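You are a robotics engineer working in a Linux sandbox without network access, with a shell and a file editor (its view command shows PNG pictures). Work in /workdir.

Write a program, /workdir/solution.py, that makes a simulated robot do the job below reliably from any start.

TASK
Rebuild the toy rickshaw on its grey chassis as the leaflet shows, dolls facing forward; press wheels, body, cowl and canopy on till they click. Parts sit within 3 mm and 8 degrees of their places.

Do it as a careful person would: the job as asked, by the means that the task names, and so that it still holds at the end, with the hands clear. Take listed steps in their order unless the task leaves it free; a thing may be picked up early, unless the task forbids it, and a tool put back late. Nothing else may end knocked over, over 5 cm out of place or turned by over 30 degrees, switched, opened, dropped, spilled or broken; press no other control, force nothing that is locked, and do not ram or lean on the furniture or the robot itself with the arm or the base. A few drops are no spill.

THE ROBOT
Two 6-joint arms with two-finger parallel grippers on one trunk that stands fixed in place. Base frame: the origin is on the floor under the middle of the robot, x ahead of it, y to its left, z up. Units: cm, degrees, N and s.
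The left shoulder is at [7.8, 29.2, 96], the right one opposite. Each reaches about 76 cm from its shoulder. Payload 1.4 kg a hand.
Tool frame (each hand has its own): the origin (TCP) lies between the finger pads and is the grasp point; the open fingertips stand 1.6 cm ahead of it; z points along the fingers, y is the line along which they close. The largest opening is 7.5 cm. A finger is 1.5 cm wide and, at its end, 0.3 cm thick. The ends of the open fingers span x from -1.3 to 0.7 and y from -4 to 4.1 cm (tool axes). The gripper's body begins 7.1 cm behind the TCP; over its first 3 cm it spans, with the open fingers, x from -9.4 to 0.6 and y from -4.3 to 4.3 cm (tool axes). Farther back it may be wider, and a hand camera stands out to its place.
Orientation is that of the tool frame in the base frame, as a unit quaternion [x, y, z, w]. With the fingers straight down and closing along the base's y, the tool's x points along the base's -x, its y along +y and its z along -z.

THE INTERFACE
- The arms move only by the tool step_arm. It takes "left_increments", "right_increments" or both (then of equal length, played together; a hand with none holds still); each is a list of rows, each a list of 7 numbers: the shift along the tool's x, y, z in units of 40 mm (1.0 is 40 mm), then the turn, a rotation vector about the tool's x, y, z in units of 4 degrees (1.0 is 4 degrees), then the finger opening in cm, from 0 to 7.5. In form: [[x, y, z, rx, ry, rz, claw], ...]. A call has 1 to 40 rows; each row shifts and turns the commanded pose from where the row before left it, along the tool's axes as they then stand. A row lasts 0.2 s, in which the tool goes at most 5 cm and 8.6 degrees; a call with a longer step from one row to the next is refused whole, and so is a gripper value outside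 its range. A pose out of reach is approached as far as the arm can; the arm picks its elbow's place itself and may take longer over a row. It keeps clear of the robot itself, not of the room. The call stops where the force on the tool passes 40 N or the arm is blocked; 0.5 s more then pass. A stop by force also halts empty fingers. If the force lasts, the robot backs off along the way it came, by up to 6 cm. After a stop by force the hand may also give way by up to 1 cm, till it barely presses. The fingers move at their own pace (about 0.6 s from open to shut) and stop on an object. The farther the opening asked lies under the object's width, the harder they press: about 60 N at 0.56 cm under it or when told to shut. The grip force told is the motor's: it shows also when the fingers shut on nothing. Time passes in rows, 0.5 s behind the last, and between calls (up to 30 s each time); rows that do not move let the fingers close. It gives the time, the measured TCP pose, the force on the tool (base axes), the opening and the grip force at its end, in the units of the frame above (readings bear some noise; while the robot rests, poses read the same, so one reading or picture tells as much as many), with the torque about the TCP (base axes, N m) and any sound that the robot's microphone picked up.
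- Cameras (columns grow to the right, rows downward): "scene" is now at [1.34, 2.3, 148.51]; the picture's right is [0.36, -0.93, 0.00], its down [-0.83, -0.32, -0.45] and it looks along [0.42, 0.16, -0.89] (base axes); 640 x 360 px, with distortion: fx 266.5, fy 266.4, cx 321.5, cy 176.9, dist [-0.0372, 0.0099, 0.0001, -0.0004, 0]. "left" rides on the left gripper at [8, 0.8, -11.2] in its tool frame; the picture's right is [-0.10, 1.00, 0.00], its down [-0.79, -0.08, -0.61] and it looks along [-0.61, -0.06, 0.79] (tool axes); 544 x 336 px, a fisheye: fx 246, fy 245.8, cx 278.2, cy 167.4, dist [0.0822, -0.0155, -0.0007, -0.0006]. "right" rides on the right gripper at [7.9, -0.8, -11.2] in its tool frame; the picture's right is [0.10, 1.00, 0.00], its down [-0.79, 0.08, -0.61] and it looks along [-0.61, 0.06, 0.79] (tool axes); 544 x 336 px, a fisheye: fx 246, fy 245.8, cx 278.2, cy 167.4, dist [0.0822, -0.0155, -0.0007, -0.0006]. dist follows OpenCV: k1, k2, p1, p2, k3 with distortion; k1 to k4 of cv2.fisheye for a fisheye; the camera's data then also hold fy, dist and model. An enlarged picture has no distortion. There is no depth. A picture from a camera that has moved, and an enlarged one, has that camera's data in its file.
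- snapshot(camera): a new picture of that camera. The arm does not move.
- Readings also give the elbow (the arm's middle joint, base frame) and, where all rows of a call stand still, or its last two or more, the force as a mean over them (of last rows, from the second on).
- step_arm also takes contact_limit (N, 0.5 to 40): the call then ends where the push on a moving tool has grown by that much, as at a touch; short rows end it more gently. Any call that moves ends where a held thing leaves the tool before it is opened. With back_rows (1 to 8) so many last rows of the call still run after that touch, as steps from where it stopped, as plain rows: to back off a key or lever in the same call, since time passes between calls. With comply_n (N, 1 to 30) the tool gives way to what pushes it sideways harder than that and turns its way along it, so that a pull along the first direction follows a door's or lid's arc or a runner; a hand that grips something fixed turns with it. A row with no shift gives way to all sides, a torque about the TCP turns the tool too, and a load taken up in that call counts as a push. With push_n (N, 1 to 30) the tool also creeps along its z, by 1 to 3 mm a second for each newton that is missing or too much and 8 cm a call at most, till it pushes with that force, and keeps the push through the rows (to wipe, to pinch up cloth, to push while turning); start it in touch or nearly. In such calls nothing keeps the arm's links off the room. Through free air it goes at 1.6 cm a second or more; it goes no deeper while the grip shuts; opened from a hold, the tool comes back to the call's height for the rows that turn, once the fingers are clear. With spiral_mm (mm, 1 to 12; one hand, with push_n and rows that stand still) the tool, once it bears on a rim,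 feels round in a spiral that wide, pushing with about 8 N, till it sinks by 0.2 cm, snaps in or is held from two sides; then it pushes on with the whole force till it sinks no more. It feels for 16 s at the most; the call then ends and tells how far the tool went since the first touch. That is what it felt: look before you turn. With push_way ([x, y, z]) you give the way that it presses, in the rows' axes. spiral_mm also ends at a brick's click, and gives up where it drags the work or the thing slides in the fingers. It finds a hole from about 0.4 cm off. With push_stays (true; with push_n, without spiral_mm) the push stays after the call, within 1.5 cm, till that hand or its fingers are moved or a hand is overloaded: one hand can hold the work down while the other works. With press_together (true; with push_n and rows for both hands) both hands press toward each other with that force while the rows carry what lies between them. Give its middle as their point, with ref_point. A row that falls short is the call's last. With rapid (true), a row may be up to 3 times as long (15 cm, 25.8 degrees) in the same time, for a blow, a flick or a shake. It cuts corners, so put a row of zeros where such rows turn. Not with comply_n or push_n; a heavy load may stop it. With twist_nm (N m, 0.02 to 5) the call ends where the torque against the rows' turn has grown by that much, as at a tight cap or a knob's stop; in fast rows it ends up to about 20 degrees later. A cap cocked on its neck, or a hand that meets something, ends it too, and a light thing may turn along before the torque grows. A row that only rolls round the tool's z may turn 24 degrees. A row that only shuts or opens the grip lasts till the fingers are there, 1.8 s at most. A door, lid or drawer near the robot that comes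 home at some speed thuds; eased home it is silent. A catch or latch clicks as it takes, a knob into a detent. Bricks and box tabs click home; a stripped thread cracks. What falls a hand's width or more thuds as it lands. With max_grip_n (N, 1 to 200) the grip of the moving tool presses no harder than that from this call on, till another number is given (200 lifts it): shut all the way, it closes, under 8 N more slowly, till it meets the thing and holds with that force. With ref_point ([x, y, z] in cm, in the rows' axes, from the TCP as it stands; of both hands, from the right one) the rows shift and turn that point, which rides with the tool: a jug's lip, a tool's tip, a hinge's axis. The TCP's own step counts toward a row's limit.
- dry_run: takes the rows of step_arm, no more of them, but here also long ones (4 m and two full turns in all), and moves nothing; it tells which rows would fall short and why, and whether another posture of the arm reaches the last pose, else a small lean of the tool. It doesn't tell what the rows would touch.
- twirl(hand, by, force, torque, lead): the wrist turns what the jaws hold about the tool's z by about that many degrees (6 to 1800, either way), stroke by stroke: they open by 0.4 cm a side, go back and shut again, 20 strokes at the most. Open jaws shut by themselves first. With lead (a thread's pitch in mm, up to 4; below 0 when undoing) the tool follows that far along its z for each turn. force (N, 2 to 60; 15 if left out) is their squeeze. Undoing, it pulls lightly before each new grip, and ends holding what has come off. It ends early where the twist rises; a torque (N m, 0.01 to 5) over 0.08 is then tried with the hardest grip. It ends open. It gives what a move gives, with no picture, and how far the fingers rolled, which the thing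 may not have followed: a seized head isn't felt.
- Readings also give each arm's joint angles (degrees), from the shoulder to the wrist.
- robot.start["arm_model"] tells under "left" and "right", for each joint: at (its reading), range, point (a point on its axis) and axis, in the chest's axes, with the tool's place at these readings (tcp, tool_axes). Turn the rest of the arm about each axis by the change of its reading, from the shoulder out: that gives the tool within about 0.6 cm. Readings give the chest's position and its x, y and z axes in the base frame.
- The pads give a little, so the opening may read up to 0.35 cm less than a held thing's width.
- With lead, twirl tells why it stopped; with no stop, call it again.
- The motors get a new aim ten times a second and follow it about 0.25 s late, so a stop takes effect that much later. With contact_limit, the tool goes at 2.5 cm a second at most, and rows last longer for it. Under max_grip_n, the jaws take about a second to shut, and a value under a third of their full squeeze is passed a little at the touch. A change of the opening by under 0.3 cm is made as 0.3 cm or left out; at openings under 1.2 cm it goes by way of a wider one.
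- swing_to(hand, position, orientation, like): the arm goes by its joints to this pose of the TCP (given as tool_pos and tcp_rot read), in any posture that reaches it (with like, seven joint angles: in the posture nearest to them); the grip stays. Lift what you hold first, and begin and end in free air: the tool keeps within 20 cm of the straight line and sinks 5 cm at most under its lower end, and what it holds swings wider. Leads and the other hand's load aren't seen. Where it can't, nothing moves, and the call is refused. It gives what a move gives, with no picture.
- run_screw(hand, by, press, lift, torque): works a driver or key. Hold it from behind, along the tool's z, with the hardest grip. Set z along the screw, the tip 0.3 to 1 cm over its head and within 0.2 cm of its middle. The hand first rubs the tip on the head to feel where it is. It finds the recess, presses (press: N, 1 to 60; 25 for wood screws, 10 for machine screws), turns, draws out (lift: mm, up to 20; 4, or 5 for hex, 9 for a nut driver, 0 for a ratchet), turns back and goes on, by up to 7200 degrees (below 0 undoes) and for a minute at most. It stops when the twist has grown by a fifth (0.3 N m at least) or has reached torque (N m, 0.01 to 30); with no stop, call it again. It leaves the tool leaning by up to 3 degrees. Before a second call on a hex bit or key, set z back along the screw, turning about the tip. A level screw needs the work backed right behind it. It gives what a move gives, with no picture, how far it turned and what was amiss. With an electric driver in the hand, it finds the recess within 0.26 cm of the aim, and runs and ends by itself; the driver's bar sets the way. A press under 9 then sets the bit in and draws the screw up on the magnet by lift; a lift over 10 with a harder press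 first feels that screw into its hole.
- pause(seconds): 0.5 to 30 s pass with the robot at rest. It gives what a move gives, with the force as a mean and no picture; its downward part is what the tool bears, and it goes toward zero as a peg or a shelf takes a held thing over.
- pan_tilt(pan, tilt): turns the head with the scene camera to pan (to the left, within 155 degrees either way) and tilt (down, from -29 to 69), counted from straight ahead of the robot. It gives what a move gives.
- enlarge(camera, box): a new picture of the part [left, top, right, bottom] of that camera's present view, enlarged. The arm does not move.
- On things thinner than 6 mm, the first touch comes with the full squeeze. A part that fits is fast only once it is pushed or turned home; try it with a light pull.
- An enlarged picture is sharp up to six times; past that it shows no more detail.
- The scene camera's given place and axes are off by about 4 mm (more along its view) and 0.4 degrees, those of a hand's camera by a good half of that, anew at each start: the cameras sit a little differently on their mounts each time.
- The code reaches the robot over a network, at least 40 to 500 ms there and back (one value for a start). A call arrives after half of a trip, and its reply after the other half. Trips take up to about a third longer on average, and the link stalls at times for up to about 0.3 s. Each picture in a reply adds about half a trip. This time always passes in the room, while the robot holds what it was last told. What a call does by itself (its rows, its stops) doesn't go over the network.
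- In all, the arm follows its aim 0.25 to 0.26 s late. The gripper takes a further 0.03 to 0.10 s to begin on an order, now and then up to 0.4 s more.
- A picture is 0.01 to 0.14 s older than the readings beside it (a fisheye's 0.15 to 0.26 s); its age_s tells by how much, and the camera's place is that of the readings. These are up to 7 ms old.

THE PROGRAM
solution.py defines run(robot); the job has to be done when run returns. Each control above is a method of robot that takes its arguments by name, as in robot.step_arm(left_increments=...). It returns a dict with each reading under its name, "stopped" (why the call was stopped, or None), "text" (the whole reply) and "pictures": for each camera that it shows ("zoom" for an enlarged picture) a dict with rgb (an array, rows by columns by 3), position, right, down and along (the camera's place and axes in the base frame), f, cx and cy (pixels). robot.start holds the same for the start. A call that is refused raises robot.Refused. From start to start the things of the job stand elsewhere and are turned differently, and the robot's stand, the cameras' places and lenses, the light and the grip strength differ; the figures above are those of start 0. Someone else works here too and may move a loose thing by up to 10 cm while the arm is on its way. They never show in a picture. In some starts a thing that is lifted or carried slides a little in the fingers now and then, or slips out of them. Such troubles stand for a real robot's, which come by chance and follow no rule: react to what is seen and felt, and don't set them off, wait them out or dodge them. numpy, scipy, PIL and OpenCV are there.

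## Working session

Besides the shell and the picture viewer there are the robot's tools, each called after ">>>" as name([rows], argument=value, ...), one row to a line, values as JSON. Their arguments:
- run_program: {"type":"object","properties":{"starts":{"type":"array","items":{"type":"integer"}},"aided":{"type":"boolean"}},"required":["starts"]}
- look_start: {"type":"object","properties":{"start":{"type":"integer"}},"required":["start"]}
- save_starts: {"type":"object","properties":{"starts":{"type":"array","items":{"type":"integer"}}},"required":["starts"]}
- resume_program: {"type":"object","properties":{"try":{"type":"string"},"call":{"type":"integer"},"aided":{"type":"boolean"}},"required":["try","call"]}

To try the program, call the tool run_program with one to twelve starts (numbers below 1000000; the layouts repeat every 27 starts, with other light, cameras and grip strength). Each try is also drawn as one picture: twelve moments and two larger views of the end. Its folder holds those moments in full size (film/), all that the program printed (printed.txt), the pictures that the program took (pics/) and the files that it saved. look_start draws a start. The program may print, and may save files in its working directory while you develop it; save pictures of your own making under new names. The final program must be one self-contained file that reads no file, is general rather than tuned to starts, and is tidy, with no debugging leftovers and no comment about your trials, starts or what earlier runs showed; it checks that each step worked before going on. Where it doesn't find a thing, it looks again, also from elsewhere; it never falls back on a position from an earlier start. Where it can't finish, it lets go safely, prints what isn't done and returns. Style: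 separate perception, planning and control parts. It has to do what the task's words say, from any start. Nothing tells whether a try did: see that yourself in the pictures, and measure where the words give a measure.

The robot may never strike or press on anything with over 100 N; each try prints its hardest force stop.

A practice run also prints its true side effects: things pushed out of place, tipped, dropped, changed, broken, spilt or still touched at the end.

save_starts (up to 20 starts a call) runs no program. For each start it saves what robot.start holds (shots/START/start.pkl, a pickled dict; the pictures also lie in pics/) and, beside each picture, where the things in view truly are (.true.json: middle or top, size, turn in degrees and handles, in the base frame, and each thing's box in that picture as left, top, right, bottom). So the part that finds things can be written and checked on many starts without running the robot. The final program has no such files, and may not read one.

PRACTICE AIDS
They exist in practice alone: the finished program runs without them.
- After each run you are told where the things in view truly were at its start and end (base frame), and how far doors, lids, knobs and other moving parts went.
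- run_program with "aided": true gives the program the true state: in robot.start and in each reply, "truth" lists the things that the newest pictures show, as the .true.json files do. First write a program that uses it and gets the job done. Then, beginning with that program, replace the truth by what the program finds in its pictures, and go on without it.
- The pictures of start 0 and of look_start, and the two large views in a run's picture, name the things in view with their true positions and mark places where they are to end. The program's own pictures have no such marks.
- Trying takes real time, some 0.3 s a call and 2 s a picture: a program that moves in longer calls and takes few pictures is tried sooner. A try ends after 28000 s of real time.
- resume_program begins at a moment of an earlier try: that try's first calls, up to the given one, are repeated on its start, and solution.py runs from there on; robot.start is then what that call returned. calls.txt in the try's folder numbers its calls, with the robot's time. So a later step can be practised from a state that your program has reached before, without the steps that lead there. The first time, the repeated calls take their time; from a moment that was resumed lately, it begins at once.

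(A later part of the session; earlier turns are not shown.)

```bash
cd /workdir; cat src/vision.py src/belief.py
```

```text
import functools
import cv2
import numpy as np
from scipy.ndimage import gaussian_filter1d, grey_dilation, maximum_filter1d
from geo import *
from shapes import *


def tones(rgb):
    """Lightness and two colour differences, on a scale that shadows change little."""
    r, g, b = np.moveaxis(np.log(np.asarray(rgb, np.float32) + 40), -1, 0)
    return np.stack([(r + g + b) / 3, (r - g) * 0.9, (b - g) * 0.9], -1)


class Picture:
    """A camera picture with its lens; `pose` is the camera's place as the robot reads it."""

    def __init__(self, data):
        self.rgb = data["rgb"]
        self.pose = pose(data["position"], orthonormal(np.array([data["right"], data["down"], data["along"]]).T))
        self.focal = np.array([data["f"], data.get("fy", data["f"])])
        self.centre = np.array([data["cx"], data["cy"]])
        self.fisheye = np.asarray(data["dist"]) if data.get("model") == "fisheye" else None
        self.size = np.array(self.rgb.shape[1::-1])
        self.tones, self.blurs = tones(cv2.GaussianBlur(self.rgb.astype(np.float32), (0, 0), 0.6)), {}

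    def _bend(self, angle):
        return angle * (1 + sum(k * angle ** (2 * i + 2) for i, k in enumerate(self.fisheye)))

    def pixels(self, points):
        """Pixels of points given in the camera's frame."""
        if self.fisheye is None:
            return points[..., :2] / np.maximum(points[..., 2:], 1e-3) * self.focal + self.centre
        out = np.linalg.norm(points[..., :2], axis=-1, keepdims=True) + 1e-9
        angle = np.minimum(np.arctan2(out, points[..., 2:]), 1.7)
        return points[..., :2] / out * self._bend(angle) * self.focal + self.centre

    def rays(self, pixels):
        """Unit rays, in the camera's frame, through pixels."""
        flat = (np.asarray(pixels, float) - self.centre) / self.focal
        if self.fisheye is None:
            return unit(np.concatenate([flat, np.ones_like(flat[..., :1])], -1))
        bent = np.linalg.norm(flat, axis=-1, keepdims=True) + 1e-9
        angles = np.linspace(0, 1.6, 400)
        angle = np.interp(bent, self._bend(angles), angles)
        return np.concatenate([flat / bent * np.sin(angle), np.cos(angle)], -1)

    def blurred(self, pixels):
        level = int(round(2 * np.log2(max(pixels, 0.5))))
        if level not in self.blurs:
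            self.blurs[level] = cv2.GaussianBlur(self.tones, (0, 0), 2 ** (level / 2))
        return self.blurs[level]

    def inside(self, pixels, margin=2):
        return np.all((pixels > margin) & (pixels < self.size - 1 - margin), -1)

    def sample(self, pixels, image=None):
        pixels = pixels.astype(np.float32)
        return cv2.remap(self.tones if image is None else image, pixels[..., 0], pixels[..., 1], cv2.INTER_LINEAR,
                         borderMode=cv2.BORDER_REPLICATE)


def first_hits(placed, rays):
    """Depth and colour of what each ray from the camera meets; `placed` holds (shape, pose in the camera)."""
    depth, colour = np.full(len(rays), np.inf), np.tile(np.array(COLOURS["table"], float), (len(rays), 1))
    for shape, t in placed:
        hit, solid = shape.cast(inv(t)[:3, 3], rays @ t[:3, :3])
        nearer = hit < depth
        depth[nearer], colour[nearer] = hit[nearer], shape.colours[solid[nearer]]
    return depth, colour


CLEAR_EDGE = 0.45  # the rating from which an edge counts in full


class Outline:
    """The edges of a shape that a picture should show, and how well the picture shows an edge beside each."""

    def __init__(self, picture, shape, t, others=(), most=420):
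        point = apply(t, shape.point)
        ray = unit(point)
        local = ray @ t[:3, :3]
        facing_a, facing_b = -np.sum(shape.face_a * local, 1), -np.sum(shape.face_b * local, 1)
        rim = facing_a * facing_b < 0
        index = np.flatnonzero(rim | (shape.sharp & (facing_a > 0) & (facing_b > 0)))
        across = np.cross(shape.tangent[index], local[index])
        weight = np.linalg.norm(across, axis=1) * shape.length[index] * shape.trust[index]
        across = unit(across)
        across *= np.where(np.sum(across * (shape.face_a + shape.face_b)[index], 1) < 0, -1, 1)[:, None]
        normal = across @ t[:3, :3].T
        point = point[index] + normal * shape.radius[index, None]
        keep = np.flatnonzero(picture.inside(picture.pixels(point), 4) & (point[:, 2] > 1) & (weight > 0.01))
        if len(keep) > 2 * most:
            weight *= len(keep) / (2 * most)
            keep = keep[np.linspace(0, len(keep) - 1, 2 * most).astype(int)]
        index, point, normal, weight = index[keep], point[keep], normal[keep], weight[keep]
        distance = np.linalg.norm(point, axis=1)
        rays = unit(np.vstack([point + 0.045 * normal, point - 0.045 * normal]))
        depth, colour = first_hits([(shape, t), *others], rays)
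        depth = depth.reshape(2, -1) - distance
        contrast = -np.diff(tones(colour).reshape(2, -1, 3), axis=0)[0]
        distinct = np.linalg.norm(contrast, axis=1) > 0.25
        rim = rim[index]
        seen = (depth[0] > np.where(rim, -0.03, -0.25)) & (depth[1] > -0.45) & (depth[1] < 0.45)
        seen &= distinct | ~rim | (depth[0] > 0.15)
        glancing = rim & shape.sharp[index] & (np.maximum(facing_a, facing_b)[index] < 0.25)
        weight *= np.where(distinct, 1.0, 0.3) * np.where(glancing, 0.4, 1.0)
        self.index, self.weight, self.distinct, self.rim = index[seen], weight[seen], distinct[seen], rim[seen]
        self.point, self.normal, self.contrast = point[seen], normal[seen], contrast[seen]
        self.local_point, self.local_normal = apply(inv(t), self.point), self.normal @ t[:3, :3]
        self.slopes = np.hstack([self.local_normal, np.cross(self.local_point, self.local_normal) * [1, 1, shape.alike > 0]])
        self.picture = picture
        self.pixel = picture.pixels(self.point)
        tangent = unit(picture.pixels(self.point + 0.01 * np.cross(self.normal, unit(self.point))) - self.pixel)
        outward = (picture.pixels(self.point + 0.01 * self.normal) - self.pixel) / 0.01
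        outward -= tangent * np.sum(outward * tangent, 1, keepdims=True)
        self.scale = np.linalg.norm(outward, axis=1)
        self.tangent, self.outward = tangent, unit(outward)

    def __len__(self):
        return len(self.index)

    def doubt(self, covariance):
        """By how many cm the outline may be off if the pose has this covariance."""
        return np.sqrt(np.average(np.sum(self.slopes @ covariance * self.slopes, 1), weights=self.weight))

    def search(self, span):
        """Rates each step, up to `span` pixels to both sides of each point, as a place for its edge."""
        self.span = span = int(np.ceil(span)) + 3
        steps = np.arange(-span, span + 1)
        line = self.pixel[:, None] + steps[:, None] * self.outward[:, None]
        width = np.clip(0.07 * np.median(self.scale), 1.0, 3.0)
        strips = [self.picture.sample(line + s * width * self.tangent[:, None]) for s in (-1, 0, 1)]
        slope = gaussian_filter1d(sum(strips) / 3, 0.9, axis=1, order=1, mode="nearest")
        plain = np.linalg.norm(slope, axis=2)
        signed = np.einsum("nsc,nc->ns", slope, unit(self.contrast))
        doubt = np.interp(np.linalg.norm(self.contrast, axis=1), [0.25, 0.5, 0.9], [1.0, 0.7, 0.25])
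        strength = np.maximum(signed, doubt[:, None] * plain)
        askew = np.linalg.norm(strips[2] - strips[0], axis=2) / (2 * width)
        clear = np.maximum(strength - 0.8 * askew - 0.004, 0)
        full = 0.012 + 0.03 * np.sum(self.contrast ** 2, 1, keepdims=True)
        peak = strength >= maximum_filter1d(strength, 3, axis=1)
        self.rating = np.where(peak & self.picture.inside(line, 1), clear / (clear + full), 0)
        self.rating[:, [0, -1]] = 0
        bend = np.minimum(np.roll(strength, 1, 1) + np.roll(strength, -1, 1) - 2 * strength, -1e-9)
        self.place = steps + np.clip((np.roll(strength, 1, 1) - np.roll(strength, -1, 1)) / (2 * bend), -0.5, 0.5)
        return self

    def offsets(self, t):
        """How many pixels outward each edge point lies if the shape stands at `t`."""
        moved = apply(t, self.local_point)
        return np.sum((self.picture.pixels(moved) - self.pixel) * self.outward, 1)

    def match(self, offsets, slack):
        """For each point, the way in pixels to its likeliest edge, and that edge's merit."""
        gap = self.place - offsets[:, None]
        merit = self.rating ** 2 * np.exp(-0.5 * (gap / slack) ** 2)
        best = merit.argmax(1)[:, None]
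        return np.take_along_axis(gap, best, 1)[:, 0], np.take_along_axis(merit, best, 1)[:, 0]

    def likeness(self, poses, slack):
        """For each pose, how well the colours `slack` cm within and beyond the outline differ as they should."""
        chosen = np.flatnonzero(self.distinct)
        chosen = chosen[::1 + len(chosen) // 70]
        points = self.local_point[chosen] + np.multiply.outer((slack, -slack), self.local_normal[chosen])
        pixels = self.picture.pixels(apply(poses.astype(np.float32), points.reshape(-1, 3).astype(np.float32)))
        beyond, within = np.split(self.picture.sample(pixels, self.picture.blurred(0.4 * slack * np.median(self.scale))), 2, 1)
        contrast, weight = self.contrast[chosen], self.weight[chosen]
        found = np.einsum("mnc,nc->mn", beyond - within, unit(contrast).astype(np.float32))
        return found / (np.abs(found) + 0.3 * norm(contrast)) @ weight / (weight.sum() + 1e-9)

    def agreement(self, t=None):
        """The share of the outline that has an edge right on it."""
        gap = self.place - (0 if t is None else self.offsets(t)[:, None])
        slack = np.maximum(1.2, 0.04 * self.scale)[:, None]
        found = np.max(np.minimum(self.rating / CLEAR_EDGE, 1) * (np.abs(gap) < slack), 1)
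        return float(self.weight @ found / (self.weight.sum() + 1e-9))


SCATTER = np.vstack([np.zeros(6), np.random.default_rng(0).normal(size=(1999, 6))])


def scan(outline, shape, guess, covariance, count):
    """Tries ever nearer poses about a guess; gives the one whose colours look most like the picture, and how like."""
    middle = pose(shape.middle)
    root = np.linalg.cholesky(adjoint(inv(middle)) @ covariance @ adjoint(inv(middle)).T + 1e-10 * np.eye(6))
    best = np.zeros((1, 6))
    for slack, width, share in ((0.3, 1.4, 1), (0.2, 0.45, 3), (0.12, 0.15, 5)):
        tries = np.resize(best, (count // share, 6)) + width * SCATTER[:count // share]
        twists = tries @ root.T
        poses = guess @ middle @ pose(twists[:, :3], rot(twists[:, 3:])) @ inv(middle)
        merit = outline.likeness(poses, slack) - 0.004 * np.sum(tries ** 2, 1)
        best = tries[np.argsort(-merit)[:6]]
    return poses[merit.argmax()], merit.max()


def alignments(outline, covariance):
    """A few small and unlike twists of a shape that bring much of its outline onto edges of the picture."""
    doubt, scale = outline.doubt(covariance), np.median(outline.scale)
    root = np.linalg.cholesky(covariance + 1e-10 * np.eye(6)) * min(1, 0.3 / doubt)
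    outline.search(np.clip(3.2 * doubt, 0.15, 1) * scale)
    slopes = (outline.slopes * outline.scale[:, None] @ root).astype(np.float32)
    weight, steps = outline.weight / outline.weight.sum(), outline.rating.shape[1]
    best = np.zeros((1, 6))
    for slack, width, count, kept in ((0.09, 1.3, 2000, 8), (0.06, 0.35, 1000, 8), (0.04, 0.12, 660, 3)):
        reach = max(1, slack * scale)
        bell = -0.5 * (np.arange(-int(2.5 * reach), int(2.5 * reach) + 1) / reach) ** 2
        found = np.exp(grey_dilation(np.log(np.minimum(outline.rating / CLEAR_EDGE, 1) + 1e-9), structure=bell[None]))
        found[:, [0, -1]] = 0
        tries = np.resize(best, (count, 6)) + width * SCATTER[:count]
        offsets = tries.astype(np.float32) @ slopes.T
        places = np.clip((offsets + outline.span + 0.5).astype(np.int32), 0, steps - 1) + steps * np.arange(len(found))
        merit = found.ravel()[places] @ weight - 0.004 * np.sum(tries ** 2, 1)
        order, chosen = np.argsort(-merit)[:300], []
        while len(order) and len(chosen) < kept:
            chosen.append(order[0])
            order = order[(offsets[order] - offsets[order[0]]) ** 2 @ weight > (0.07 * scale) ** 2]
        best = tries[chosen]
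    return best[merit[chosen] > merit.max() - 0.08] @ root.T


class Fit:
    """The pose near `start` that suits both a shape's edges in a picture and a guess with its covariance."""

    def __init__(self, picture, shape, guess, covariance, others, start, slack):
        self.picture, self.shape, self.guess, self.others = picture, shape, guess, others
        self.pose, self.information, self.stiffness = start, np.zeros((6, 6)), np.linalg.inv(covariance)
        for slack in np.geomspace(slack, 0.042, 2 + (slack > 0.13)):
            self._settle(slack)

    def _settle(self, slack):
        outline = Outline(self.picture, self.shape, self.pose, self.others)
        self.extent, self.agreement = outline.weight.sum(), 0.0
        if len(outline) < 6:
            return
        scale = np.median(outline.scale)
        outline.search(max(3.0, 2.5 * slack * scale))
        slopes = np.column_stack([outline.slopes, outline.rim]) * outline.scale[:, None]
        swelling = 0.0
        for narrowing in (1.0, 0.8, 0.6, 0.5, 0.4):
            reach = max(0.9, narrowing * slack * scale)
            gap, merit = outline.match(outline.offsets(self.pose) + swelling * slopes[:, 6], reach)
            weight = merit * outline.weight / (0.3 + (0.012 * scale) ** 2 + 0.1 * reach ** 2)
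            normal, pull = (slopes.T * weight) @ slopes, slopes.T @ (weight * gap)
            firmness = 1 / (0.012 ** 2 + (0.3 / scale) ** 2)
            normal[6, 6] += firmness
            pull[6] -= firmness * swelling
            self.information = normal[:6, :6] - np.outer(normal[6, :6], normal[6, :6]) / normal[6, 6]
            normal[:6, :6] += self.stiffness
            pull[:6] -= self.stiffness @ self.twist
            step = np.linalg.solve(normal, pull)
            self.pose, swelling = self.pose @ twist_pose(step[:6]), swelling + step[6]
        self.agreement = outline.agreement(self.pose)

    @property
    def twist(self):
        return pose_twist(inv(self.guess) @ self.pose)

    @property
    def surprise(self):
        """How many standard deviations the fit lies from the guess."""
        return float(np.sqrt(self.twist @ self.stiffness @ self.twist))

    @property
    def merit(self):
        return self.agreement - 0.004 * self.surprise ** 2


def best_fit(picture, shape, guess, covariance, others):
    """The best of the fits that begin at the guess, where the colours point, and where nearby edges do."""
    fit = functools.partial(Fit, picture, shape, guess, covariance, others)
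    outline = Outline(picture, shape, guess, others, 130)
    doubt = outline.doubt(covariance) if len(outline) > 5 else 0
    slack = np.clip(2 * doubt, 0.1, 0.22)
    fits = [fit(guess, slack)]

    def best():
        return max((each for each in fits if each.extent >= 0.7 * fits[0].extent), key=lambda each: each.merit)

    if fits[0].agreement < 0.9 and doubt > 0.1 and outline.distinct.sum() > 8:
        fits.append(fit(scan(outline, shape, guess, covariance, 2000 if doubt > 0.25 else 600)[0], slack))
    if best().agreement < 0.9 and doubt > 0.03:
        near = best().pose if doubt > 0.3 else guess
        outline = Outline(picture, shape, near, others, 130)
        if len(outline) > 5:
            fits += [fit(near @ twist_pose(twist), 0.1) for twist in alignments(outline, covariance)]
    return best()
import numpy as np
from geo import *
from vision import *


class Belief:
    """One Gaussian over the errors of the arms, the cameras and the things: an extended Kalman filter."""

    def __init__(self):
        self.nodes, self.covariance = [], np.zeros((0, 0))

    def enrol(self, node, covariance):
        start, size = len(self.covariance), len(covariance)
        self.covariance = np.pad(self.covariance, (0, size))
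        self.covariance[start:, start:] = covariance
        self.nodes.append(node)
        return slice(start, start + size)

    def slope(self, a, b):
        """How the pose of `b` as seen from `a` (None: the room) changes with the errors, in the axes of `b`."""
        return b.slope() if a is None else b.slope() - adjoint(inv(b.pose) @ a.pose) @ a.slope()

    def doubt(self, a, b):
        slope = self.slope(a, b)
        return slope @ self.covariance @ slope.T

    def _correct(self, a, b, at, target, noise, information):
        """Moves frame `at` on `b` toward `target` in `a`, as far as the covariances and `noise` let it."""
        total = np.zeros(len(self.covariance))
        for _ in range(3):
            slope = adjoint(inv(at)) @ self.slope(a, b)
            shared = self.covariance @ slope.T
            prior = slope @ shared + noise
            miss = pose_twist(inv(b.pose @ at) @ (target if a is None else a.pose @ target))
            step = shared @ np.linalg.solve(prior, miss + slope @ total) - total
            for node in self.nodes:
                node.nudge(step[node.span])
            total += step
        weight = np.linalg.inv(prior) if information is None else np.linalg.solve(np.eye(6) + information @ prior,
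                                                                                  information)
        self.covariance -= shared @ weight @ shared.T
        self.covariance = (self.covariance + self.covariance.T) / 2

    def tell(self, a, b, expected, cm, degrees, at=np.eye(4)):
        """Takes in that frame `at` on `b` lies at `expected` in `a`, within these spreads."""
        self._correct(a, b, at, expected, spread(cm, degrees), None)

    def absorb(self, camera, thing, fit):
        self._correct(camera, thing, np.eye(4), fit.pose, FIT_NOISE, fit.information)


FIT_NOISE = spread(0.012, 0.2)


class Frame:
    """A pose that is fixed to a parent (None: the room) and known only within some spread."""

    def __init__(self, belief, parent, local, cm, degrees):
        self.belief, self.parent, self.local = belief, parent, local
        self.span = belief.enrol(self, spread(cm, degrees))

    @property
    def pose(self):
        return self.local if self.parent is None else self.parent.pose @ self.local

    def slope(self):
        slope = np.zeros((6, len(self.belief.covariance)))
        if self.parent is not None:
            slope = adjoint(inv(self.local)) @ self.parent.slope()
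        slope[:, self.span] += np.eye(6)
        return slope

    def nudge(self, step):
        self.local = self.local @ twist_pose(step)

    def attach(self, parent):
        """From now on it moves with `parent`."""
        change = np.eye(len(self.belief.covariance))
        change[self.span] = self.belief.slope(parent, self)
        self.belief.covariance = change @ self.belief.covariance @ change.T
        self.parent, self.local = parent, self.pose if parent is None else inv(parent.pose) @ self.pose

    def loosen(self, covariance):
        """It may have moved by so much."""
        self.belief.covariance[self.span, self.span] += covariance

    def place(self, parent, local, covariance):
        """Forgets what was known and starts from a new guess."""
        self.belief.covariance[self.span] = self.belief.covariance[:, self.span] = 0
        self.parent, self.local = parent, local
        self.loosen(covariance)


class Wrist:
    """The true pose of a tool. It differs from the read one by each joint's offset, its give under the arm's weight
    and its play, by the first joint's backlash, and by a wobble. Play and wobble are forgotten as the arm moves on."""

    OFFSET, GIVE, PLAY = [1.5, 1.5, 1.5, 2, 2, 3], [0, 0.1, 0.1, 0.4, 0.4, 0.4], [0.05, 0.03, 0.03, 0.06, 0.1, 0.1]
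    VARIANCE = np.r_[np.radians([*OFFSET, *GIVE, *PLAY]) ** 2, np.diag(spread(0.2, 0.5))]
    BACKLASH = 0.12

    def __init__(self, belief, chain, read, joints):
        self.belief, self.chain, self.read, self.joints = belief, chain, read, joints
        self.errors, self.lag = np.zeros(24), 0.0
        self.span = belief.enrol(self, np.diag(self.VARIANCE))
        self.nudge(0)

    def _true_joints(self, joints, errors, lag):
        give = errors[6:12] * self.chain.weight_torques(joints)
        return joints + np.degrees(errors[:6] + give + errors[12:18]) + lag * np.eye(6)[0]

    def _error(self, joints, errors, lag):
        return inv(self.chain.pose(joints)) @ self.chain.pose(self._true_joints(joints, errors, lag)) @ twist_pose(errors[18:])

    def nudge(self, step):
        self.errors = self.errors + step
        self.true_joints = self._true_joints(self.joints, self.errors, self.lag)
        self.pose = self.read @ self._error(self.joints, self.errors, self.lag)

    def slope(self):
        tool, points, axes = self.chain.forward(self.true_joints)
        turns = np.hstack([np.cross(axes, tool[:3, 3] - points) @ tool[:3, :3], axes @ tool[:3, :3]]).T
        slope = np.zeros((6, len(self.belief.covariance)))
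        slope[:, self.span] = np.hstack([turns, turns * self.chain.weight_torques(self.joints), turns, np.eye(6)])
        return slope

    def _kept(self, read, joints):
        """The shares of the errors that are left after a move to these readings."""
        way = np.linalg.norm(read[:3, 3] - self.read[:3, 3]) / 30 + angle_between(read, self.read) / 60
        play = np.exp(-np.abs(joints - self.joints) / 0.25 - min(0.3, 10 * way))
        return np.r_[np.ones(12), play, np.full(6, np.exp(-(way / 0.7) ** 2 - 0.03 * way - 0.0003))]

    def as_read(self, goal):
        """What the motors will read when the tool truly stands at `goal`."""
        now, then = self.chain.inverse(np.array([self.pose, goal]))
        lag = np.clip(self.lag - 4 * (then - now)[0], -self.BACKLASH, self.BACKLASH)
        left = self.errors * self._kept(goal @ inv(self.pose) @ self.read, self.joints + then - now)
        return goal @ inv(self._error(2 * then - self._true_joints(then, left, lag), left, lag))

    def moved_to(self, read, joints, passed=()):
        """Takes in new readings, and the poses that the motors have passed on the way to them."""
        swings = self.chain.inverse(np.array([self.read, *passed, read]))[:, 0]
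        behind = swings - swings[-1]
        last = np.r_[behind[0], behind[np.abs(behind) > 3 * self.BACKLASH]][-1]
        kept, covariance = self._kept(read, joints), self.belief.covariance
        self.read, self.joints, self.lag = read, joints, np.clip(self.lag + last, -self.BACKLASH, self.BACKLASH)
        covariance[self.span] *= kept[:, None]
        covariance[:, self.span] *= kept
        covariance[self.span, self.span] += np.diag((1 - kept ** 2) * self.VARIANCE)
        self.nudge(self.errors * (kept - 1))

    def loosen(self, covariance):
        """A load may have bent the arm by so much more than its motors tell."""
        wobble = slice(self.span.stop - 6, self.span.stop)
        self.belief.covariance[wobble, wobble] += covariance
```

```bash
cd /workdir; cat src/rig.py src/eyes.py src/kin.py
```

```text
import itertools
import numpy as np
from geo import *
from kin import *
from belief import *
from parts import *
from plan import moved


class Trouble(Exception):
    """A step did not go as it should."""


class Thing(Frame):
    """Something with a shape that lies on the table, sits on another thing or is in a hand."""

    def __init__(self, rig, name, shape):
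        super().__init__(rig.belief, None, np.eye(4), 0, 0)
        self.rig, self.name, self.shape = rig, name, shape
        self.found, self.failures = False, []
        rig.things.append(self)

    @property
    def middle(self):
        return apply(self.pose, self.shape.middle)

    @property
    def holder(self):
        """The hand that carries it, if any."""
        if isinstance(self.parent, Thing):
            return self.parent.holder
        return next((hand for hand in self.rig.hands if hand.tool is self.parent), None)

    @property
    def members(self):
        """The thing and all that sits on it."""
        return [self, *(m for thing in self.rig.things if thing.parent is self and thing.found for m in thing.members)]

    def upright_frame(self):
        """A frame at its middle with the room's axes, in its own frame."""
        return inv(self.pose) @ pose(self.middle)

    def play(self, cm, degrees):
        """The covariance of a slide by about so much, between the pads or on what it stands on."""
        if isinstance(self.parent, Wrist):
            return spread((cm, cm / 5, cm), (degrees / 4, degrees, degrees / 4), inv(self.local))
        return spread((cm, cm, cm / 4), (degrees / 4, degrees / 4, degrees), self.upright_frame())

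    def free_spin(self):
        """The turn of a round thing about its axis that lines its x-z plane up with how it lies or is held."""
        if not self.shape.round or not (self.holder or abs(self.pose[2, 2]) < 0.7):
            return np.eye(4)
        return turn("z", heading(self.local[1]) - 90 if self.holder else heading(self.pose[2]))

    def misses(self, hand, grasps):
        """What it costs that grasps like these have failed before."""
        return sum((4.0 * (who is hand) * ((angle_between(grasps, failed) < 20) & (norm((grasps - failed)[:, :3, 3]) < 1.2))
                    for who, failed in self.failures), np.zeros(len(grasps)))


class Hand:
    """One arm with its gripper and camera. Poses given to it are true poses, as far as the belief knows them."""

    def __init__(self, rig, side):
        self.rig, self.side, start = rig, side, rig.reply
        self.chain, self.lens = Chain(start, side), Picture(start["pictures"][side])
        self.tool = Wrist(rig.belief, self.chain, *self.reading())
        self.mount = inv(self.tool.read) @ self.lens.pose
        self.camera = Frame(rig.belief, self.tool, self.mount, 0.25, 0.3)
        self.aim, self.claw, self.gripped = self.tool.read, min(7.5, self.width), 0.0
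        self.tool.shape = gripper(round(self.width, 2))

    def reading(self):
        reply = self.rig.reply
        read = pose(reply[self.side + "_tool_pos"], Rotation.from_quat(reply[self.side + "_tcp_rot"]).as_matrix())
        return read, np.array(reply[self.side + "_joint angles"])[JOINTS]

    @property
    def width(self):
        return self.rig.reply[self.side + "_width"]

    @property
    def force(self):
        return np.array(self.rig.reply[self.side + "_contact_force"])

    @property
    def joints(self):
        """The true joint angles."""
        return self.tool.true_joints

    @property
    def load(self):
        return next((thing for thing in self.rig.things if thing.parent is self.tool), None)

    def load_spheres(self):
        if self.load is None:
            return None
        return np.vstack([moved(inv(self.tool.pose) @ member.pose, member.shape.skin) for member in self.load.members])

    def solve(self, goal):
        """The true joint angles of a pose, and how far the motors are from their ends there."""
        joints = self.chain.inverse(goal)
        return joints, self.chain.leeway(joints - np.degrees(self.tool.errors[:6]))

    def steps(self, poses, cm=4.0, degrees=8.0):
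        """Steps that lead through poses by no more than so much each."""
        way = [self.tool.read, *map(self.tool.as_read, poses)]
        marks = np.cumsum([0] + [max(norm((b - a)[:3, 3]) / cm, angle_between(a, b) / degrees, 1e-6)
                                 for a, b in zip(way, way[1:])])
        stops = np.interp(np.linspace(0, marks[-1], int(np.ceil(marks[-1])) + 1), marks, np.arange(len(way)))
        legs = np.minimum(stops.astype(int), len(way) - 2)
        way = [blend(way[leg], way[leg + 1], stop - leg) for leg, stop in zip(legs, stops)]
        return [pose_twist(inv(a) @ b) for a, b in zip(way, way[1:])]

    def steps_to_aim(self, aim, cm=1.0):
        """Steps that bring the commanded pose to `aim`, wherever the tool is."""
        count = int(max(norm((aim - self.aim)[:3, 3]) / cm, angle_between(aim, self.aim) / 6)) + 1
        way = [blend(self.aim, aim, s) for s in np.linspace(0, 1, count + 1)]
        return [pose_twist(inv(a) @ b) for a, b in zip(way, way[1:])]

    def move(self, *poses, cm=4.0, degrees=8.0, still=0, **options):
        return self.rig.drive({self: self.steps(poses, cm, degrees)}, still, **options)

    def miss(self, goal):
        return apart(goal, self.tool.pose)

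    def creep(self, goal, within, tries=4):
        """Moves up to a pose till the readings say that the tool is there; tells whether nothing was in the way."""
        free = self.force
        for _ in range(tries):
            if self.miss(goal) < within:
                break
            slack = inv(self.tool.read) @ self.aim
            stopped = self.move(goal, cm=1, degrees=4, still=2, contact_limit=8)
            if stopped or abs(self.force - free)[2] > 3.2 or norm(self.force - free) > 7:
                self.rig.drive({self: self.steps_to_aim(self.tool.read @ slack)})
                return False
        return self.miss(goal) < 0.3

    def grip(self, width):
        self.claw = min(width, 7.5)
        self.rig.drive({self: []}, 1)

    def rest(self):
        """Waits till the arm is still; stretched out, it swings on after a move."""
        for _ in range(5):
            before = self.tool.read
            self.rig.call("pause", seconds=0.5)
            if apart(before, self.tool.read) < 0.05:
                break

    def picture(self, point=None, radius=None):
        """A picture taken at rest: the whole view, or what lies within `radius` of a point, enlarged."""
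        if self.joints[2] < 48:
            self.rest()
        if point is None:
            return Picture(self.rig.call("snapshot", camera=self.side)["pictures"][self.side])
        local = apply(inv(self.camera.pose), point)
        half = np.clip(1.05 * self.lens.focal[0] * np.arctan(radius / norm(local)), 45, 167)
        middle = np.clip(self.lens.pixels(local), half, self.lens.size - half)
        box = [int(v) for v in (*(middle - half), *(middle + half))]
        return Picture(self.rig.call("enlarge", camera=self.side, box=box)["pictures"]["zoom"])


class Rig:
    """The robot, and what is believed about it and the things."""

    def __init__(self, robot):
        self.robot, self.reply, self.belief, self.things = robot, robot.start, Belief(), []
        self.hands = [Hand(self, side) for side in ("left", "right")]
        self.table = Frame(self.belief, None, shift(z=USUAL_TABLE_HEIGHT), (0, 0, 1.5), 0)
        self.site, self.clicks, self.disturbed, self.fences = None, 0, False, [(UNSEEN, self.table.pose)]

    def other(self, hand):
        return self.hands[hand is self.hands[0]]

    @property
    def level(self):
        return self.table.pose[2, 3]

    @property
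    def scenery(self):
        return [*(thing for thing in self.things if thing.found), *(hand.tool for hand in self.hands)]

    def call(self, control, ways=(), **arguments):
        """Uses a control and takes in its readings; `ways` are the hands with the poses that they are to pass."""
        try:
            reply = getattr(self.robot, control)(**arguments)
        except self.robot.Refused as refusal:
            raise Trouble(f"{control} was refused: {refusal}")
        self.reply = {**self.reply, **reply, "stopped": reply.get("stopped") or "out of reach" in reply["text"]}
        self.clicks += any(sound in str(reply.get("heard")) for sound in ("snap", "click"))
        for hand in self.hands if "left_tool_pos" in reply else ():
            hand.tool.moved_to(*hand.reading(), () if self.reply["stopped"] else dict(ways).get(hand, ()))
            hand.tool.shape = gripper(round(hand.width, 2))
        return self.reply

    def drive(self, moves, still=0, **options):
        """Plays the steps of one hand or of both together, then some still rows. Tells why it stopped, if it did."""
        count, stopped = max(map(len, moves.values())) + still, None
        moves = {hand: np.vstack([*steps, np.zeros((count - len(steps), 6))]) for hand, steps in moves.items()}
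        for start in range(0, count, 40):
            rows, shifts = {}, {}
            for hand, steps in moves.items():
                steps = steps[start:start + 40]
                rows[hand.side + "_increments"] = [[*row, float(hand.claw)] for row in (steps / ROW_UNITS).tolist()]
                shifts[hand] = np.array(list(itertools.accumulate(map(twist_pose, steps), np.matmul)))
            ways = [(hand, hand.tool.read @ shifts[hand]) for hand in moves]
            stopped = self.call("step_arm", ways, **rows, **options)["stopped"]
            for hand in moves:
                hand.aim = hand.tool.read if stopped else hand.aim @ shifts[hand][-1]
            self._mind_loads(moves, stopped)
            if stopped:
                break
        return stopped

    def _mind_loads(self, moving, stopped):
        """Notes what has slipped out of a hand."""
        for hand in self.hands:
            thing = hand.load
            left = hand in moving and len(moving) == 1 and "left the tool" in str(stopped)
            if thing and hand.claw == 0 and (left or hand.width < max(hand.gripped - 0.9, hand.gripped / 2)):
                thing.attach(self.table)
                thing.found = False
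                raise Trouble(f"the {thing.name} slipped out of the {hand.side} hand")


USUAL_TABLE_HEIGHT = 74.0
ROW_UNITS = np.repeat([4, np.radians(4)], 3)
import numpy as np
from geo import *
from rig import *
from plan import *


class Eyes:
    """Measures things in the hands' pictures and tells the belief."""

    def __init__(self, rig):
        self.rig = rig

    def others(self, hand, thing):
        view = inv(hand.camera.pose)
        return [(other.shape, view @ other.pose) for other in self.rig.scenery if other is not thing]

    def fit(self, picture, hand, thing, extra=0, start=None):
        doubt = self.rig.belief.doubt(hand.camera, thing) + FIT_NOISE + extra
        problem = picture, thing.shape, inv(hand.camera.pose) @ thing.pose, doubt, self.others(hand, thing)
        return best_fit(*problem) if start is None else Fit(*problem, start, 0.06)

    def take_in(self, picture, hand, thing):
        """Fits a thing where it is believed to be; one that is free to shift, also a little beside that.
        Tells whether it was seen there; None if it should be hidden."""
        fit = first = self.fit(picture, hand, thing)
        if fit.extent < 1.5:
            return None
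        free = isinstance(thing, Thing) and not isinstance(thing.parent, Thing)
        leeway, least = (0.25, 4), 0.55
        for wider in ((0.25, 4), (0.9, 12)) if free else ():
            if fit.agreement < 0.85:
                second = self.fit(picture, hand, thing, self.shifts(hand, thing, *wider)[2])
                if second.extent > 0.7 * first.extent and second.agreement > fit.agreement + 0.1 + 0.7 / second.extent:
                    fit, leeway, least = second, wider, 0.68
        if fit.agreement < least or fit.extent < 1.5:
            return False
        if free and (fit is not first or fit.surprise > 3.5):
            fit = self.allow_for(fit, hand, thing, leeway)
        self.rig.belief.absorb(hand.camera, thing, fit)
        return True

    @staticmethod
    def shifts(hand, thing, cm, degrees):
        """The covariances of a slide of the thing and of a sway of the hand, and what both do to the view."""
        slide, sway = thing.play(cm, degrees), spread(cm / 3, degrees / 6) * (thing.holder is not hand)
        lever = adjoint(inv(thing.pose) @ hand.tool.pose)
        return slide, sway, slide + lever @ sway @ lever.T

    def allow_for(self, fit, hand, thing, leeway):
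        """Loosens the belief just enough to explain a fit, and fits anew from there."""
        slide, sway, both = self.shifts(hand, thing, *leeway)
        doubt = self.rig.belief.doubt(hand.camera, thing) + FIT_NOISE
        share = next((s for s in 0.5 ** np.arange(7, 0, -1) if fit.twist @ np.linalg.solve(doubt + s * both, fit.twist) < 8), 1)
        thing.loosen(share * slide)
        hand.tool.loosen(share * sway)
        return self.fit(fit.picture, hand, thing, start=fit.pose)

    def measure(self, hand, things, point=None, radius=None):
        """Takes an enlarged picture about the first thing, or a point, and tells which things were seen in it."""
        point = things[0].middle if point is None else point
        picture = hand.picture(point, radius or things[0].shape.reach + 1.5)
        return [self.take_in(picture, hand, thing) for thing in things]

    def know_fingers(self, hand):
        """Finds how the camera sits on the hand."""
        return self.measure(hand, [hand.tool], apply(hand.tool.pose, (0, 0, -0.5)), 6.5)[0]
import numpy as np
from geo import *

JOINTS = [0, 1, 3, 4, 5, 6]
MOST_BEND = 133  # an elbow that is bent farther brings the hand against the arm


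class Chain:
    """The kinematics of one arm, as its motors read it. Joint angles are in degrees; stacks are welcome."""

    def __init__(self, start, side):
        model = start["arm_model"][side]
        chest = pose(start["chest position"], orthonormal(np.array(start["chest axes"]).T))
        self.home = np.array(model["at"])[JOINTS]
        self.limits = np.array(model["range"])[JOINTS]
        self.limits[2, 1] = min(self.limits[2, 1], MOST_BEND)
        self.points = apply(chest, np.array(model["point"])[JOINTS])
        self.axes = unit(np.array(model["axis"])[JOINTS] @ chest[:3, :3].T)
        self.tool = chest @ pose(model["tcp"], orthonormal(np.array(model["tool_axes"]).T))
        self.base = self.points[0]
        wrist = self.points[5] + self.axes[5] * (self.axes[5] @ (self.points[4] - self.points[5]))
        self.wrist_in_tool = apply(inv(self.tool), wrist)
        self.outward = unit((wrist - self.base) * [1, 1, 0])
        self.sideways = np.cross(UP, self.outward)
        plane = [(p - self.base) @ self.outward + 1j * p[2] for p in (*self.points[1:4], wrist)]
        self.shoulder, self.links = plane[0], np.diff(plane)
        self.signs = np.sign([self.axes[0][2], *(-self.axes[1:4] @ self.sideways)])

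    def forward(self, q):
        """The tool's pose, and a point on each joint's axis and its direction."""
        turns = rot(self.axes * np.radians(q - self.home)[..., None])
        steps = pose(self.points - np.einsum("...kij,kj->...ki", turns, self.points), turns)
        for joint in range(1, 6):
            steps[..., joint, :, :] = steps[..., joint - 1, :, :] @ steps[..., joint, :, :]
        points, axes = (np.einsum("...kij,kj->...ki", steps[..., :3, :3], v) for v in (self.points, self.axes))
        return steps[..., 5, :, :] @ self.tool, points + steps[..., :3, 3], axes

    def pose(self, q):
        return self.forward(q)[0]

    def inverse(self, target):
        """The elbow-up joint angles of a pose, whatever the joints' ranges; out of reach, the arm is straight."""
        wrist = apply(target, self.wrist_in_tool) - self.base * [1, 1, 0]
        swing = np.radians(heading(wrist) - heading(self.outward))
        axes = rot(-swing[..., None] * UP) @ target[..., :3, :3]
        last = np.exp(1j * np.arctan2(axes[..., 2, 2], axes[..., 2] @ self.outward))
        upper, fore, hand = np.abs(self.links)
        span = norm(wrist[..., :2]) + 1j * wrist[..., 2] - last * hand - self.shoulder
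        length = np.clip(abs(span), abs(upper - fore) + 0.01, upper + fore - 0.01)
        span *= length / abs(span)
        elbow = span / length * upper * np.exp(1j * np.arccos((upper ** 2 + length ** 2 - fore ** 2) / (2 * upper * length)))
        pitches = np.angle(np.stack([elbow, span - elbow, last], -1) / self.links)
        turns = [swing, *np.moveaxis(np.diff(pitches, prepend=0), -1, 0)]
        turns = [angle * sign for angle, sign in zip(turns, self.signs)]
        axes = rot(self.sideways * pitches[..., 2:]) @ axes
        for joint, column in ((4, 2), (5, 0)):
            first, now = self.tool[:3, column], axes[..., column]
            turns.append(np.arctan2(now @ np.cross(self.axes[joint], first), now @ first))
            axes = rot(-self.axes[joint] * turns[-1][..., None]) @ axes
        middle = self.limits.mean(1)
        return middle + wrap(self.home + np.degrees(np.stack(turns, -1)) - middle)

    def leeway(self, q):
        """How many degrees the nearest joint is from its end. A nearly straight elbow counts as an end, and so does
        a wrist that is nearly locked."""
        bend = np.degrees(np.angle(self.links[0] / self.links[1])) - self.signs[2] * (q[..., 2] - self.home[2])
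        ends = np.minimum(q - self.limits[:, 0], self.limits[:, 1] - q) - [0, 0, 0, 0, 12, 0]
        return np.minimum(ends.min(-1), (bend * abs(bend) - 16 ** 2) / 75)

    def weight_torques(self, q):
        """Roughly what the arm's own weight puts on each joint, in N m."""
        t, points, axes = self.forward(q)
        places = [points[1], points[1:3].mean(0), points[2:4].mean(0), points[4], points[5], apply(t, (-4, 0, -10))]
        levers = np.triu(np.tile([0, 14, 10, 4.5, 4, 7.5], (6, 1)))[..., None] * (places - points[:, None])
        return np.sum(np.cross(UP, levers.sum(1)) * axes, 1) / 100
```

```bash
cd /workdir; cat src/steps.py
```

```text
from collections import namedtuple
import numpy as np
from geo import *
from rig import *
from plan import *
from eyes import *


class Seat(namedtuple("Seat", "carrier local depths clicks lead via", defaults=[0, ()])):
    """A part's place on another thing. It goes in along its own -z and may touch at the given depths before home.
    Down to the last of them it is led so far ahead along the carrier's x, to pass clear of what stands behind it.
    Where the fit is too tight to be hit, it is edged in to the last depth by way of some poses."""

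    @property
    def pose(self):
        return self.carrier.pose @ self.local

    def above(self, height, aside=(0, 0), led=True):
        return self.carrier.pose @ shift(self.lead * led) @ self.local @ shift(*aside, height)

    def offset(self, thing):
        """By how many cm and degrees a thing is off this place."""
        nearest = thing.shape.nearest_alike(self.pose, thing.pose)
        return norm(apply(nearest, thing.shape.middle) - thing.middle), angle_between(nearest, thing.pose)

    def holds(self, thing):
        cm, degrees = self.offset(thing)
        return thing.found and thing.parent is self.carrier and cm < 0.24 and degrees < 5.5


class Worker:
    """What the hands can do with a thing."""

    def __init__(self, rig, eyes):
        self.rig, self.eyes = rig, eyes

    def go(self, hand, goal, still=0, together=False):
        """Moves a hand through the room. Unless they work together, the other one makes way if it has to."""
        width, room, mate = max(hand.width, hand.claw), Room(hand), self.rig.other(hand)
        arrived = arm_spheres(hand, goal, hand.solve(goal)[0], width, room.load)
        hindered = min(gap_between(arrived, room.mate), 9 if mate.load is None else mate.load.shape.gap(mate.load.pose, arrived, 9)) < 3
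        for berth in (3.5, 8):
            route = Room(hand).route(goal, width, berth) if together or not hindered else None
            if route is None and not together:
                self.make_way(mate, arrived)
                route = Room(hand).route(goal, width, berth)
            route = route or Room(hand).route(goal, width, 1.5)
            if route is None:
                raise Trouble(f"the {hand.side} hand has no free way")
            if not hand.move(*route, cm=3 if hand.load else 4, still=still):
                return
        raise Trouble(f"the {hand.side} hand was stopped on its way")

    def make_way(self, hand, spheres):
        outward = np.sign(hand.chain.base[1]) * hand.chain.signs[0]
        room = Room(hand)
        goals = [hand.chain.pose(room.raised(hand.joints + [outward * swing, 0, 0, 0, 0, 0], height))
                 for swing in (15, 30, 45) for height in (1, 6, 14)]
        for goal in [*(goals if hand.load else []), self.parking(hand), *goals]:
            own = arm_spheres(hand, goal, hand.solve(goal)[0], hand.width, room.load)
            if gap_between(own, spheres) > 4 and room.gaps(goal, hand.width, room.load) > 1.5:
                route = room.route(goal, hand.width)
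                if route:
                    hand.move(*route)
                    return

    def parking(self, hand):
        x, y, _ = hand.chain.base
        return shift(x + 20, y + 5 * np.sign(y), self.rig.level + 24) @ turn("y", 180)

    def view(self, hand, point, wish, distances=(18, 22, 27), keep_off=None):
        """Brings a hand's camera to where it sees a point, clear also of some spheres; tells whether it could."""
        room, later = Room(hand), Room(hand)
        if keep_off is not None:
            later.mate = np.vstack([later.mate, keep_off])
        for goal, _ in zip(viewpoints(hand, point, wish, distances, later), range(6)):
            route = room.route(goal, max(hand.width, hand.claw))
            if route and not hand.move(*route, still=3):
                return True
        return False

    def back_off(self, hand, distance=3.5):
        hand.move(hand.tool.pose @ shift(z=-distance), cm=1.5, still=3)

    def hover(self, thing, step):
        """The grasp, drawn back till the fingers are well clear of the thing."""
        backs = step.grasp @ pose(np.outer(-np.arange(3, 8.0), UP))
        clear = thing.shape.gap(np.eye(4), hand_spheres(backs, step.hand.claw)) > 1.2
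        return backs[np.argmax(clear) if clear.any() else -1]

    def neighbours(self, thing, within):
        return [other for other in self.rig.things if other.found and other is not thing and not other.holder
                and other.shape.reach < 10 and norm(other.middle - thing.middle) < within]

    def take(self, thing, step):
        hand = step.hand
        thing.failures.append((hand, step.grasp))
        hand.claw = min(7.5, step.width + 2.4)
        self.go(hand, thing.pose @ self.hover(thing, step), still=3)
        radius = max(thing.shape.reach + 1.5, 5)
        if not self.eyes.measure(hand, [thing, *self.neighbours(thing, radius + 1)], radius=radius)[0]:
            thing.failures.pop()
            thing.found = False
            raise Trouble(f"the {thing.name} is not where it was")
        goal = thing.pose @ step.grasp
        if hand.solve(goal)[1] < 1 or Room(hand, thing.members).gaps(goal, step.width + TIGHT, table=False) < -0.1:
            return
        self.close_in(thing, step)
        thing.attach(hand.tool)
        thing.loosen(spread((0.08, 0.12, 0.05), 2, step.grasp))
        self.know_pinch(thing, step)
        thing.failures.pop()
        hand.move(shift(z=2.5) @ hand.tool.pose, cm=1.2, still=3)
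        self.check_hold(thing)

    def close_in(self, thing, step):
        """From hovering to a grip that has the width of the pinch."""
        hand = step.hand
        hand.claw = opening = Room(hand, thing.members, alone=True).opening(thing.pose @ step.grasp, step.width)
        hand.move(thing.pose @ step.grasp @ shift(z=-2), cm=2, still=3, contact_limit=10)
        self.eyes.measure(hand, [thing])
        goal = thing.pose @ step.grasp
        hand.creep(goal, 0.1, 5)
        if hand.miss(goal) < 0.35:
            hand.grip(0)
            hand.gripped = hand.width
            if abs(hand.width + PAD_GIVE - step.width) < 0.22:
                return
            hand.grip(opening)
        self.back_off(hand, 4.5)
        thing.loosen(spread(0.4, 6, pose(thing.shape.middle)))
        raise Trouble(f"the {thing.name} was not gripped as planned")

    def know_pinch(self, thing, step):
        """The pads have centred the thing between them and turned it square."""
        now = inv(thing.local)
        miss = pose_twist(inv(step.grasp) @ now)
        square = step.grasp @ twist_pose(miss * [1, 0, 1, 0, 1, 0])
        if thing.shape.round:
            axial = pose(square[:3, 3], frame_along(UP, square[:3, 1]))
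            self.rig.belief.tell(step.hand.tool, thing, inv(square) @ axial, (1, 0.04, 1), (1, 20, 20), axial)
        else:
            self.rig.belief.tell(step.hand.tool, thing, np.eye(4), (1, 0.04, 1), (1, 20, 1.5), square)

    def check_hold(self, thing):
        if not self.eyes.measure(thing.holder, [thing])[0]:
            thing.loosen(thing.play(0.3, 6))

    def put(self, thing, step):
        hand = step.hand
        self.go(hand, shift(z=2.5) @ step.place @ inv(thing.local), still=3)
        self.may_have_slid(thing)
        self.check_hold(thing)
        goal = step.place @ inv(thing.local)
        if not hand.creep(shift(z=0.4) @ goal, 0.2, 2) and hand.miss(goal) > 0.65:
            hand.move(shift(z=4) @ hand.tool.pose, cm=1.5)
            self.rig.disturbed = True
            raise Trouble(f"something lies where the {thing.name} was to be put")
        free = hand.force
        for _ in range(6):
            aim = hand.aim
            self.rig.drive({hand: hand.steps_to_aim(shift(z=-0.15) @ aim)})
            if (hand.force - free)[2] > 2:
                break
        self.release(thing, self.rig.table, aim)
        thing.loosen(spread((0.1, 0.1, 0.05), 2, thing.upright_frame()))
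        if not self.eyes.measure(hand, [thing])[0]:
            thing.found = False

    def may_have_slid(self, thing):
        thing.loosen(thing.play(0.06, 1.5))

    def release(self, thing, onto, aim):
        hand = thing.holder
        self.rig.drive({hand: hand.steps_to_aim(aim)})
        thing.attach(onto)
        hand.grip(Room(hand, thing.members, alone=True).opening(hand.tool.pose, hand.width + PAD_GIVE))
        self.back_off(hand)

    def hand_over(self, thing, step):
        giver, taker = thing.holder, step.hand
        self.go(giver, step.place @ inv(thing.local), still=1)
        self.may_have_slid(thing)
        self.check_hold(thing)
        taker.claw = min(7.5, step.width + 2.0)
        thing.failures.append((taker, step.grasp))
        self.go(taker, thing.pose @ self.hover(thing, step), still=3, together=True)
        for hand in (taker, giver):
            self.eyes.measure(hand, [thing, self.rig.other(hand).tool], radius=thing.shape.reach + 3)
        self.close_in(thing, step)
        thing.failures.pop()
        thing.attach(taker.tool)
        giver.grip(giver.width + 0.8)
        self.back_off(giver, 4.5)
        thing.loosen(spread(0.1, 2.5, step.grasp))
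        self.check_hold(thing)

    def bring(self, thing, purpose):
        """Gets a thing into a hand, held as a purpose needs it."""
        for _ in range(10):
            if not thing.found:
                raise Trouble(f"the {thing.name} is not where it was put")
            hands = [hand for hand in self.rig.hands if hand.load in (None, thing)]
            step = Ways(self.rig, thing, purpose, hands).next_step()
            if step is None:
                break
            if step.kind == "keep":
                return step.hand
            {"take": self.take, "put": self.put, "pass": self.hand_over}[step.kind](thing, step)
        return None

    def lay(self, thing, choices):
        """Puts a thing down at the best of some places; tells whether there was a way.
        Each choice holds places at which the thing lies alike, and their costs."""
        places = np.concatenate([places for places, _ in choices])

        def costs(hand, grasps):
            return np.vstack([visit_costs(hand, thing.shape, grasps, places) + extra[:, None] for places, extra in choices])

        hand = self.bring(thing, lambda hand, grasps: costs(hand, grasps).min(0))
        if hand:
            held = present_grasp(thing)
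            left = Room(hand, alone=True).crowding(costs(hand, held)[:, 0], places @ held.pose, held.width.repeat(len(places)))
            if np.isfinite(left.min()):
                self.put(thing, Step("put", hand, held.pose[0], held.width[0], places[left.argmin()]))
                return True
        return False

    def set_aside(self, thing):
        """Puts a thing down on a free spot away from where it is, in whichever steady way it can, and best upright."""
        choices = []
        for rest, steadiness in thing.shape.rests:
            places, costs = free_places(self.rig, thing, rest @ inv(thing.free_spin())) if steadiness >= 8 else ([], [])
            if len(places):
                near = norm(apply(places, thing.shape.middle) - thing.middle) < 12
                choices.append((places, costs + 6 * near + penalty(steadiness, 18, 8) + 3 * (rest[2, 2] < 0.9)))
        if not (choices and self.lay(thing, choices)):
            raise Trouble(f"the {thing.name} can't be put aside")

    def hindrance(self, thing, purpose):
        """A thing in a hand, or a loose one nearby, without which there would be a way."""
        for hand in self.rig.hands:
            if hand.load not in (None, thing):
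                return hand.load
        for other in sorted(self.neighbours(thing, 16), key=lambda other: norm(other.middle - thing.middle)):
            if other.parent is self.rig.table and other.members == [other]:
                other.found = False
                step = Ways(self.rig, thing, purpose, self.rig.hands).next_step()
                other.found = True
                if step:
                    return other
        return None

    def fetch(self, thing, purpose):
        """Like `bring`, but what hinders is first put aside if there is no other way."""
        for _ in range(3):
            hand = self.bring(thing, purpose)
            hindrance = None if hand else self.hindrance(thing, purpose)
            if hindrance is None:
                break
            self.set_aside(hindrance)
        if hand is None:
            thing.found = bool(thing.holder)
            raise Trouble(f"no grasp of the {thing.name} will do")
        return hand

    def look_at_seat(self, hands, thing, seat, also=()):
        point = apply(seat.pose, thing.shape.middle * [1, 1, 0.5] + 0.5 * UP)
        things = [*self.carriers(seat), thing, *also]
        return [self.eyes.measure(hand, things, point, max(thing.shape.reach + 1.5, 5))[things.index(thing)] for hand in hands]

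    @staticmethod
    def carriers(seat):
        carrier = seat.carrier
        return [carrier.parent, carrier] if isinstance(carrier.parent, Thing) else [carrier]

    def line_up(self, thing, seat, aim):
        """From hovering over its seat, brings a thing to just short of its last touch, guided by both cameras.
        Tells whether it came there freely."""
        hand = thing.holder

        def look():
            if not any(self.look_at_seat([hand, self.rig.other(hand)], thing, seat)):
                hand.move(seat.above(seat.depths[0] + 2.5) @ inv(thing.local), cm=1.5, still=3)
                thing.loosen(thing.play(0.6, 15))
                raise Trouble(f"the {thing.name} is not seen in the hand")

        self.may_have_slid(thing)
        look()
        for depth in seat.depths:
            edgewise = len(seat.via) and depth == seat.depths[-1]
            if not (self.edge_in(thing, seat) if edgewise else hand.creep(seat.above(depth + 0.35, aim) @ inv(thing.local), 0.2, 2)):
                return False
            for _ in range(3):
                look()
                goal = seat.above(depth + 0.15, aim, depth > seat.depths[-1]) @ inv(thing.local)
                aside = norm(((goal - hand.tool.pose)[:3, 3] @ seat.pose[:3, :3])[:2])
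                if not hand.creep(goal, 0.055):
                    return False
                if aside < 0.15:
                    break
        return True

    def edge_in(self, thing, seat):
        """Lets one side of a part in first and leans it on the vehicle, which gives way, till the other side follows."""
        hand, free = thing.holder, thing.holder.force
        stopped = hand.move(*(seat.pose @ seat.via @ inv(thing.local)), cm=0.12, degrees=1.5, still=2, contact_limit=14)
        self.jostled(seat, 0.25)
        return not stopped and (hand.force - free)[2] < 4.5

    def jostled(self, seat, cm):
        """The vehicle may have been pushed by so much at a seat."""
        base = self.carriers(seat)[0]
        base.loosen(spread((cm, cm, 0.03), (0.3, 0.3, 0.6 + 5 * cm), inv(base.pose) @ seat.pose))

    def push_home(self, thing, seat, aim, misses):
        """Pushes along the seat's axis in small steps and eases off again; tells whether the thing went home.
        A hand that holds the carrier keeps it in its place. Where the thing bears on the rim is added to `misses`."""
        hand, holder, rig = thing.holder, seat.carrier.holder, self.rig
        axes, free, clicks = seat.pose[:3, :3], hand.force, rig.clicks
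        slack = {who: inv(who.tool.read) @ who.aim for who in (hand, holder) if who}
        anchor, home, push, touches = holder and holder.tool.pose, False, 0, []
        for _ in range(40):
            *aside, height = (inv(seat.pose) @ thing.pose)[:3, 3]
            steering = 0.7 * (push < 2 and height > seat.depths[-1] - 0.2)
            moves = {hand: hand.steps_to_aim(pose(axes @ (*steering * (aim - aside), -0.2)) @ hand.aim)}
            if holder:
                moves[holder] = holder.steps([anchor], 1.5, 4)
            stopped = rig.drive(moves)
            push, (*aside, height) = (hand.force - free) @ axes[:, 2], (inv(seat.pose) @ thing.pose)[:3, 3]
            if push > 1.5 and height > seat.depths[-1] - 0.25:
                touches.append(aside)
            deep = height < max(0.3, 0.5 * seat.depths[-1])
            home = rig.clicks > clicks if seat.clicks else deep and push > (3 if height < 0.08 else 9)
            if home or stopped or push > (33 if deep else 12 if height < seat.depths[-1] - 0.25 else 6.5):
                break
        rig.drive({who: who.steps_to_aim(who.tool.read @ rest) for who, rest in slack.items()})
        misses += touches[:1]
        return home

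    def insert(self, thing, seat):
        """Brings a held thing into its seat and lets go of it."""
        hand, clicks, misses = thing.holder, self.rig.clicks, []
        self.go(hand, seat.above(seat.depths[0] + 1.6) @ inv(thing.local), still=3, together=True)
        for _ in range(8):
            aim = likeliest_aim(misses)
            if self.line_up(thing, seat, aim) and self.push_home(thing, seat, aim, misses) or seat.clicks and self.rig.clicks > clicks:
                break
            entered = (inv(seat.pose) @ thing.pose)[2, 3] < seat.depths[-1] + 0.1
            way = [seat.above(seat.depths[-1] + 0.6, led=False), seat.above(seat.depths[0] + 0.9)]
            hand.move(*(way[0 if entered else 1:] @ inv(thing.local)), cm=1, still=3)
            self.jostled(seat, 0.1)
        else:
            thing.failures.append((hand, inv(thing.local)))
            raise Trouble(f"the {thing.name} does not go home")
        self.release(thing, seat.carrier, hand.aim)
        self.jostled(seat, 0.08)
```

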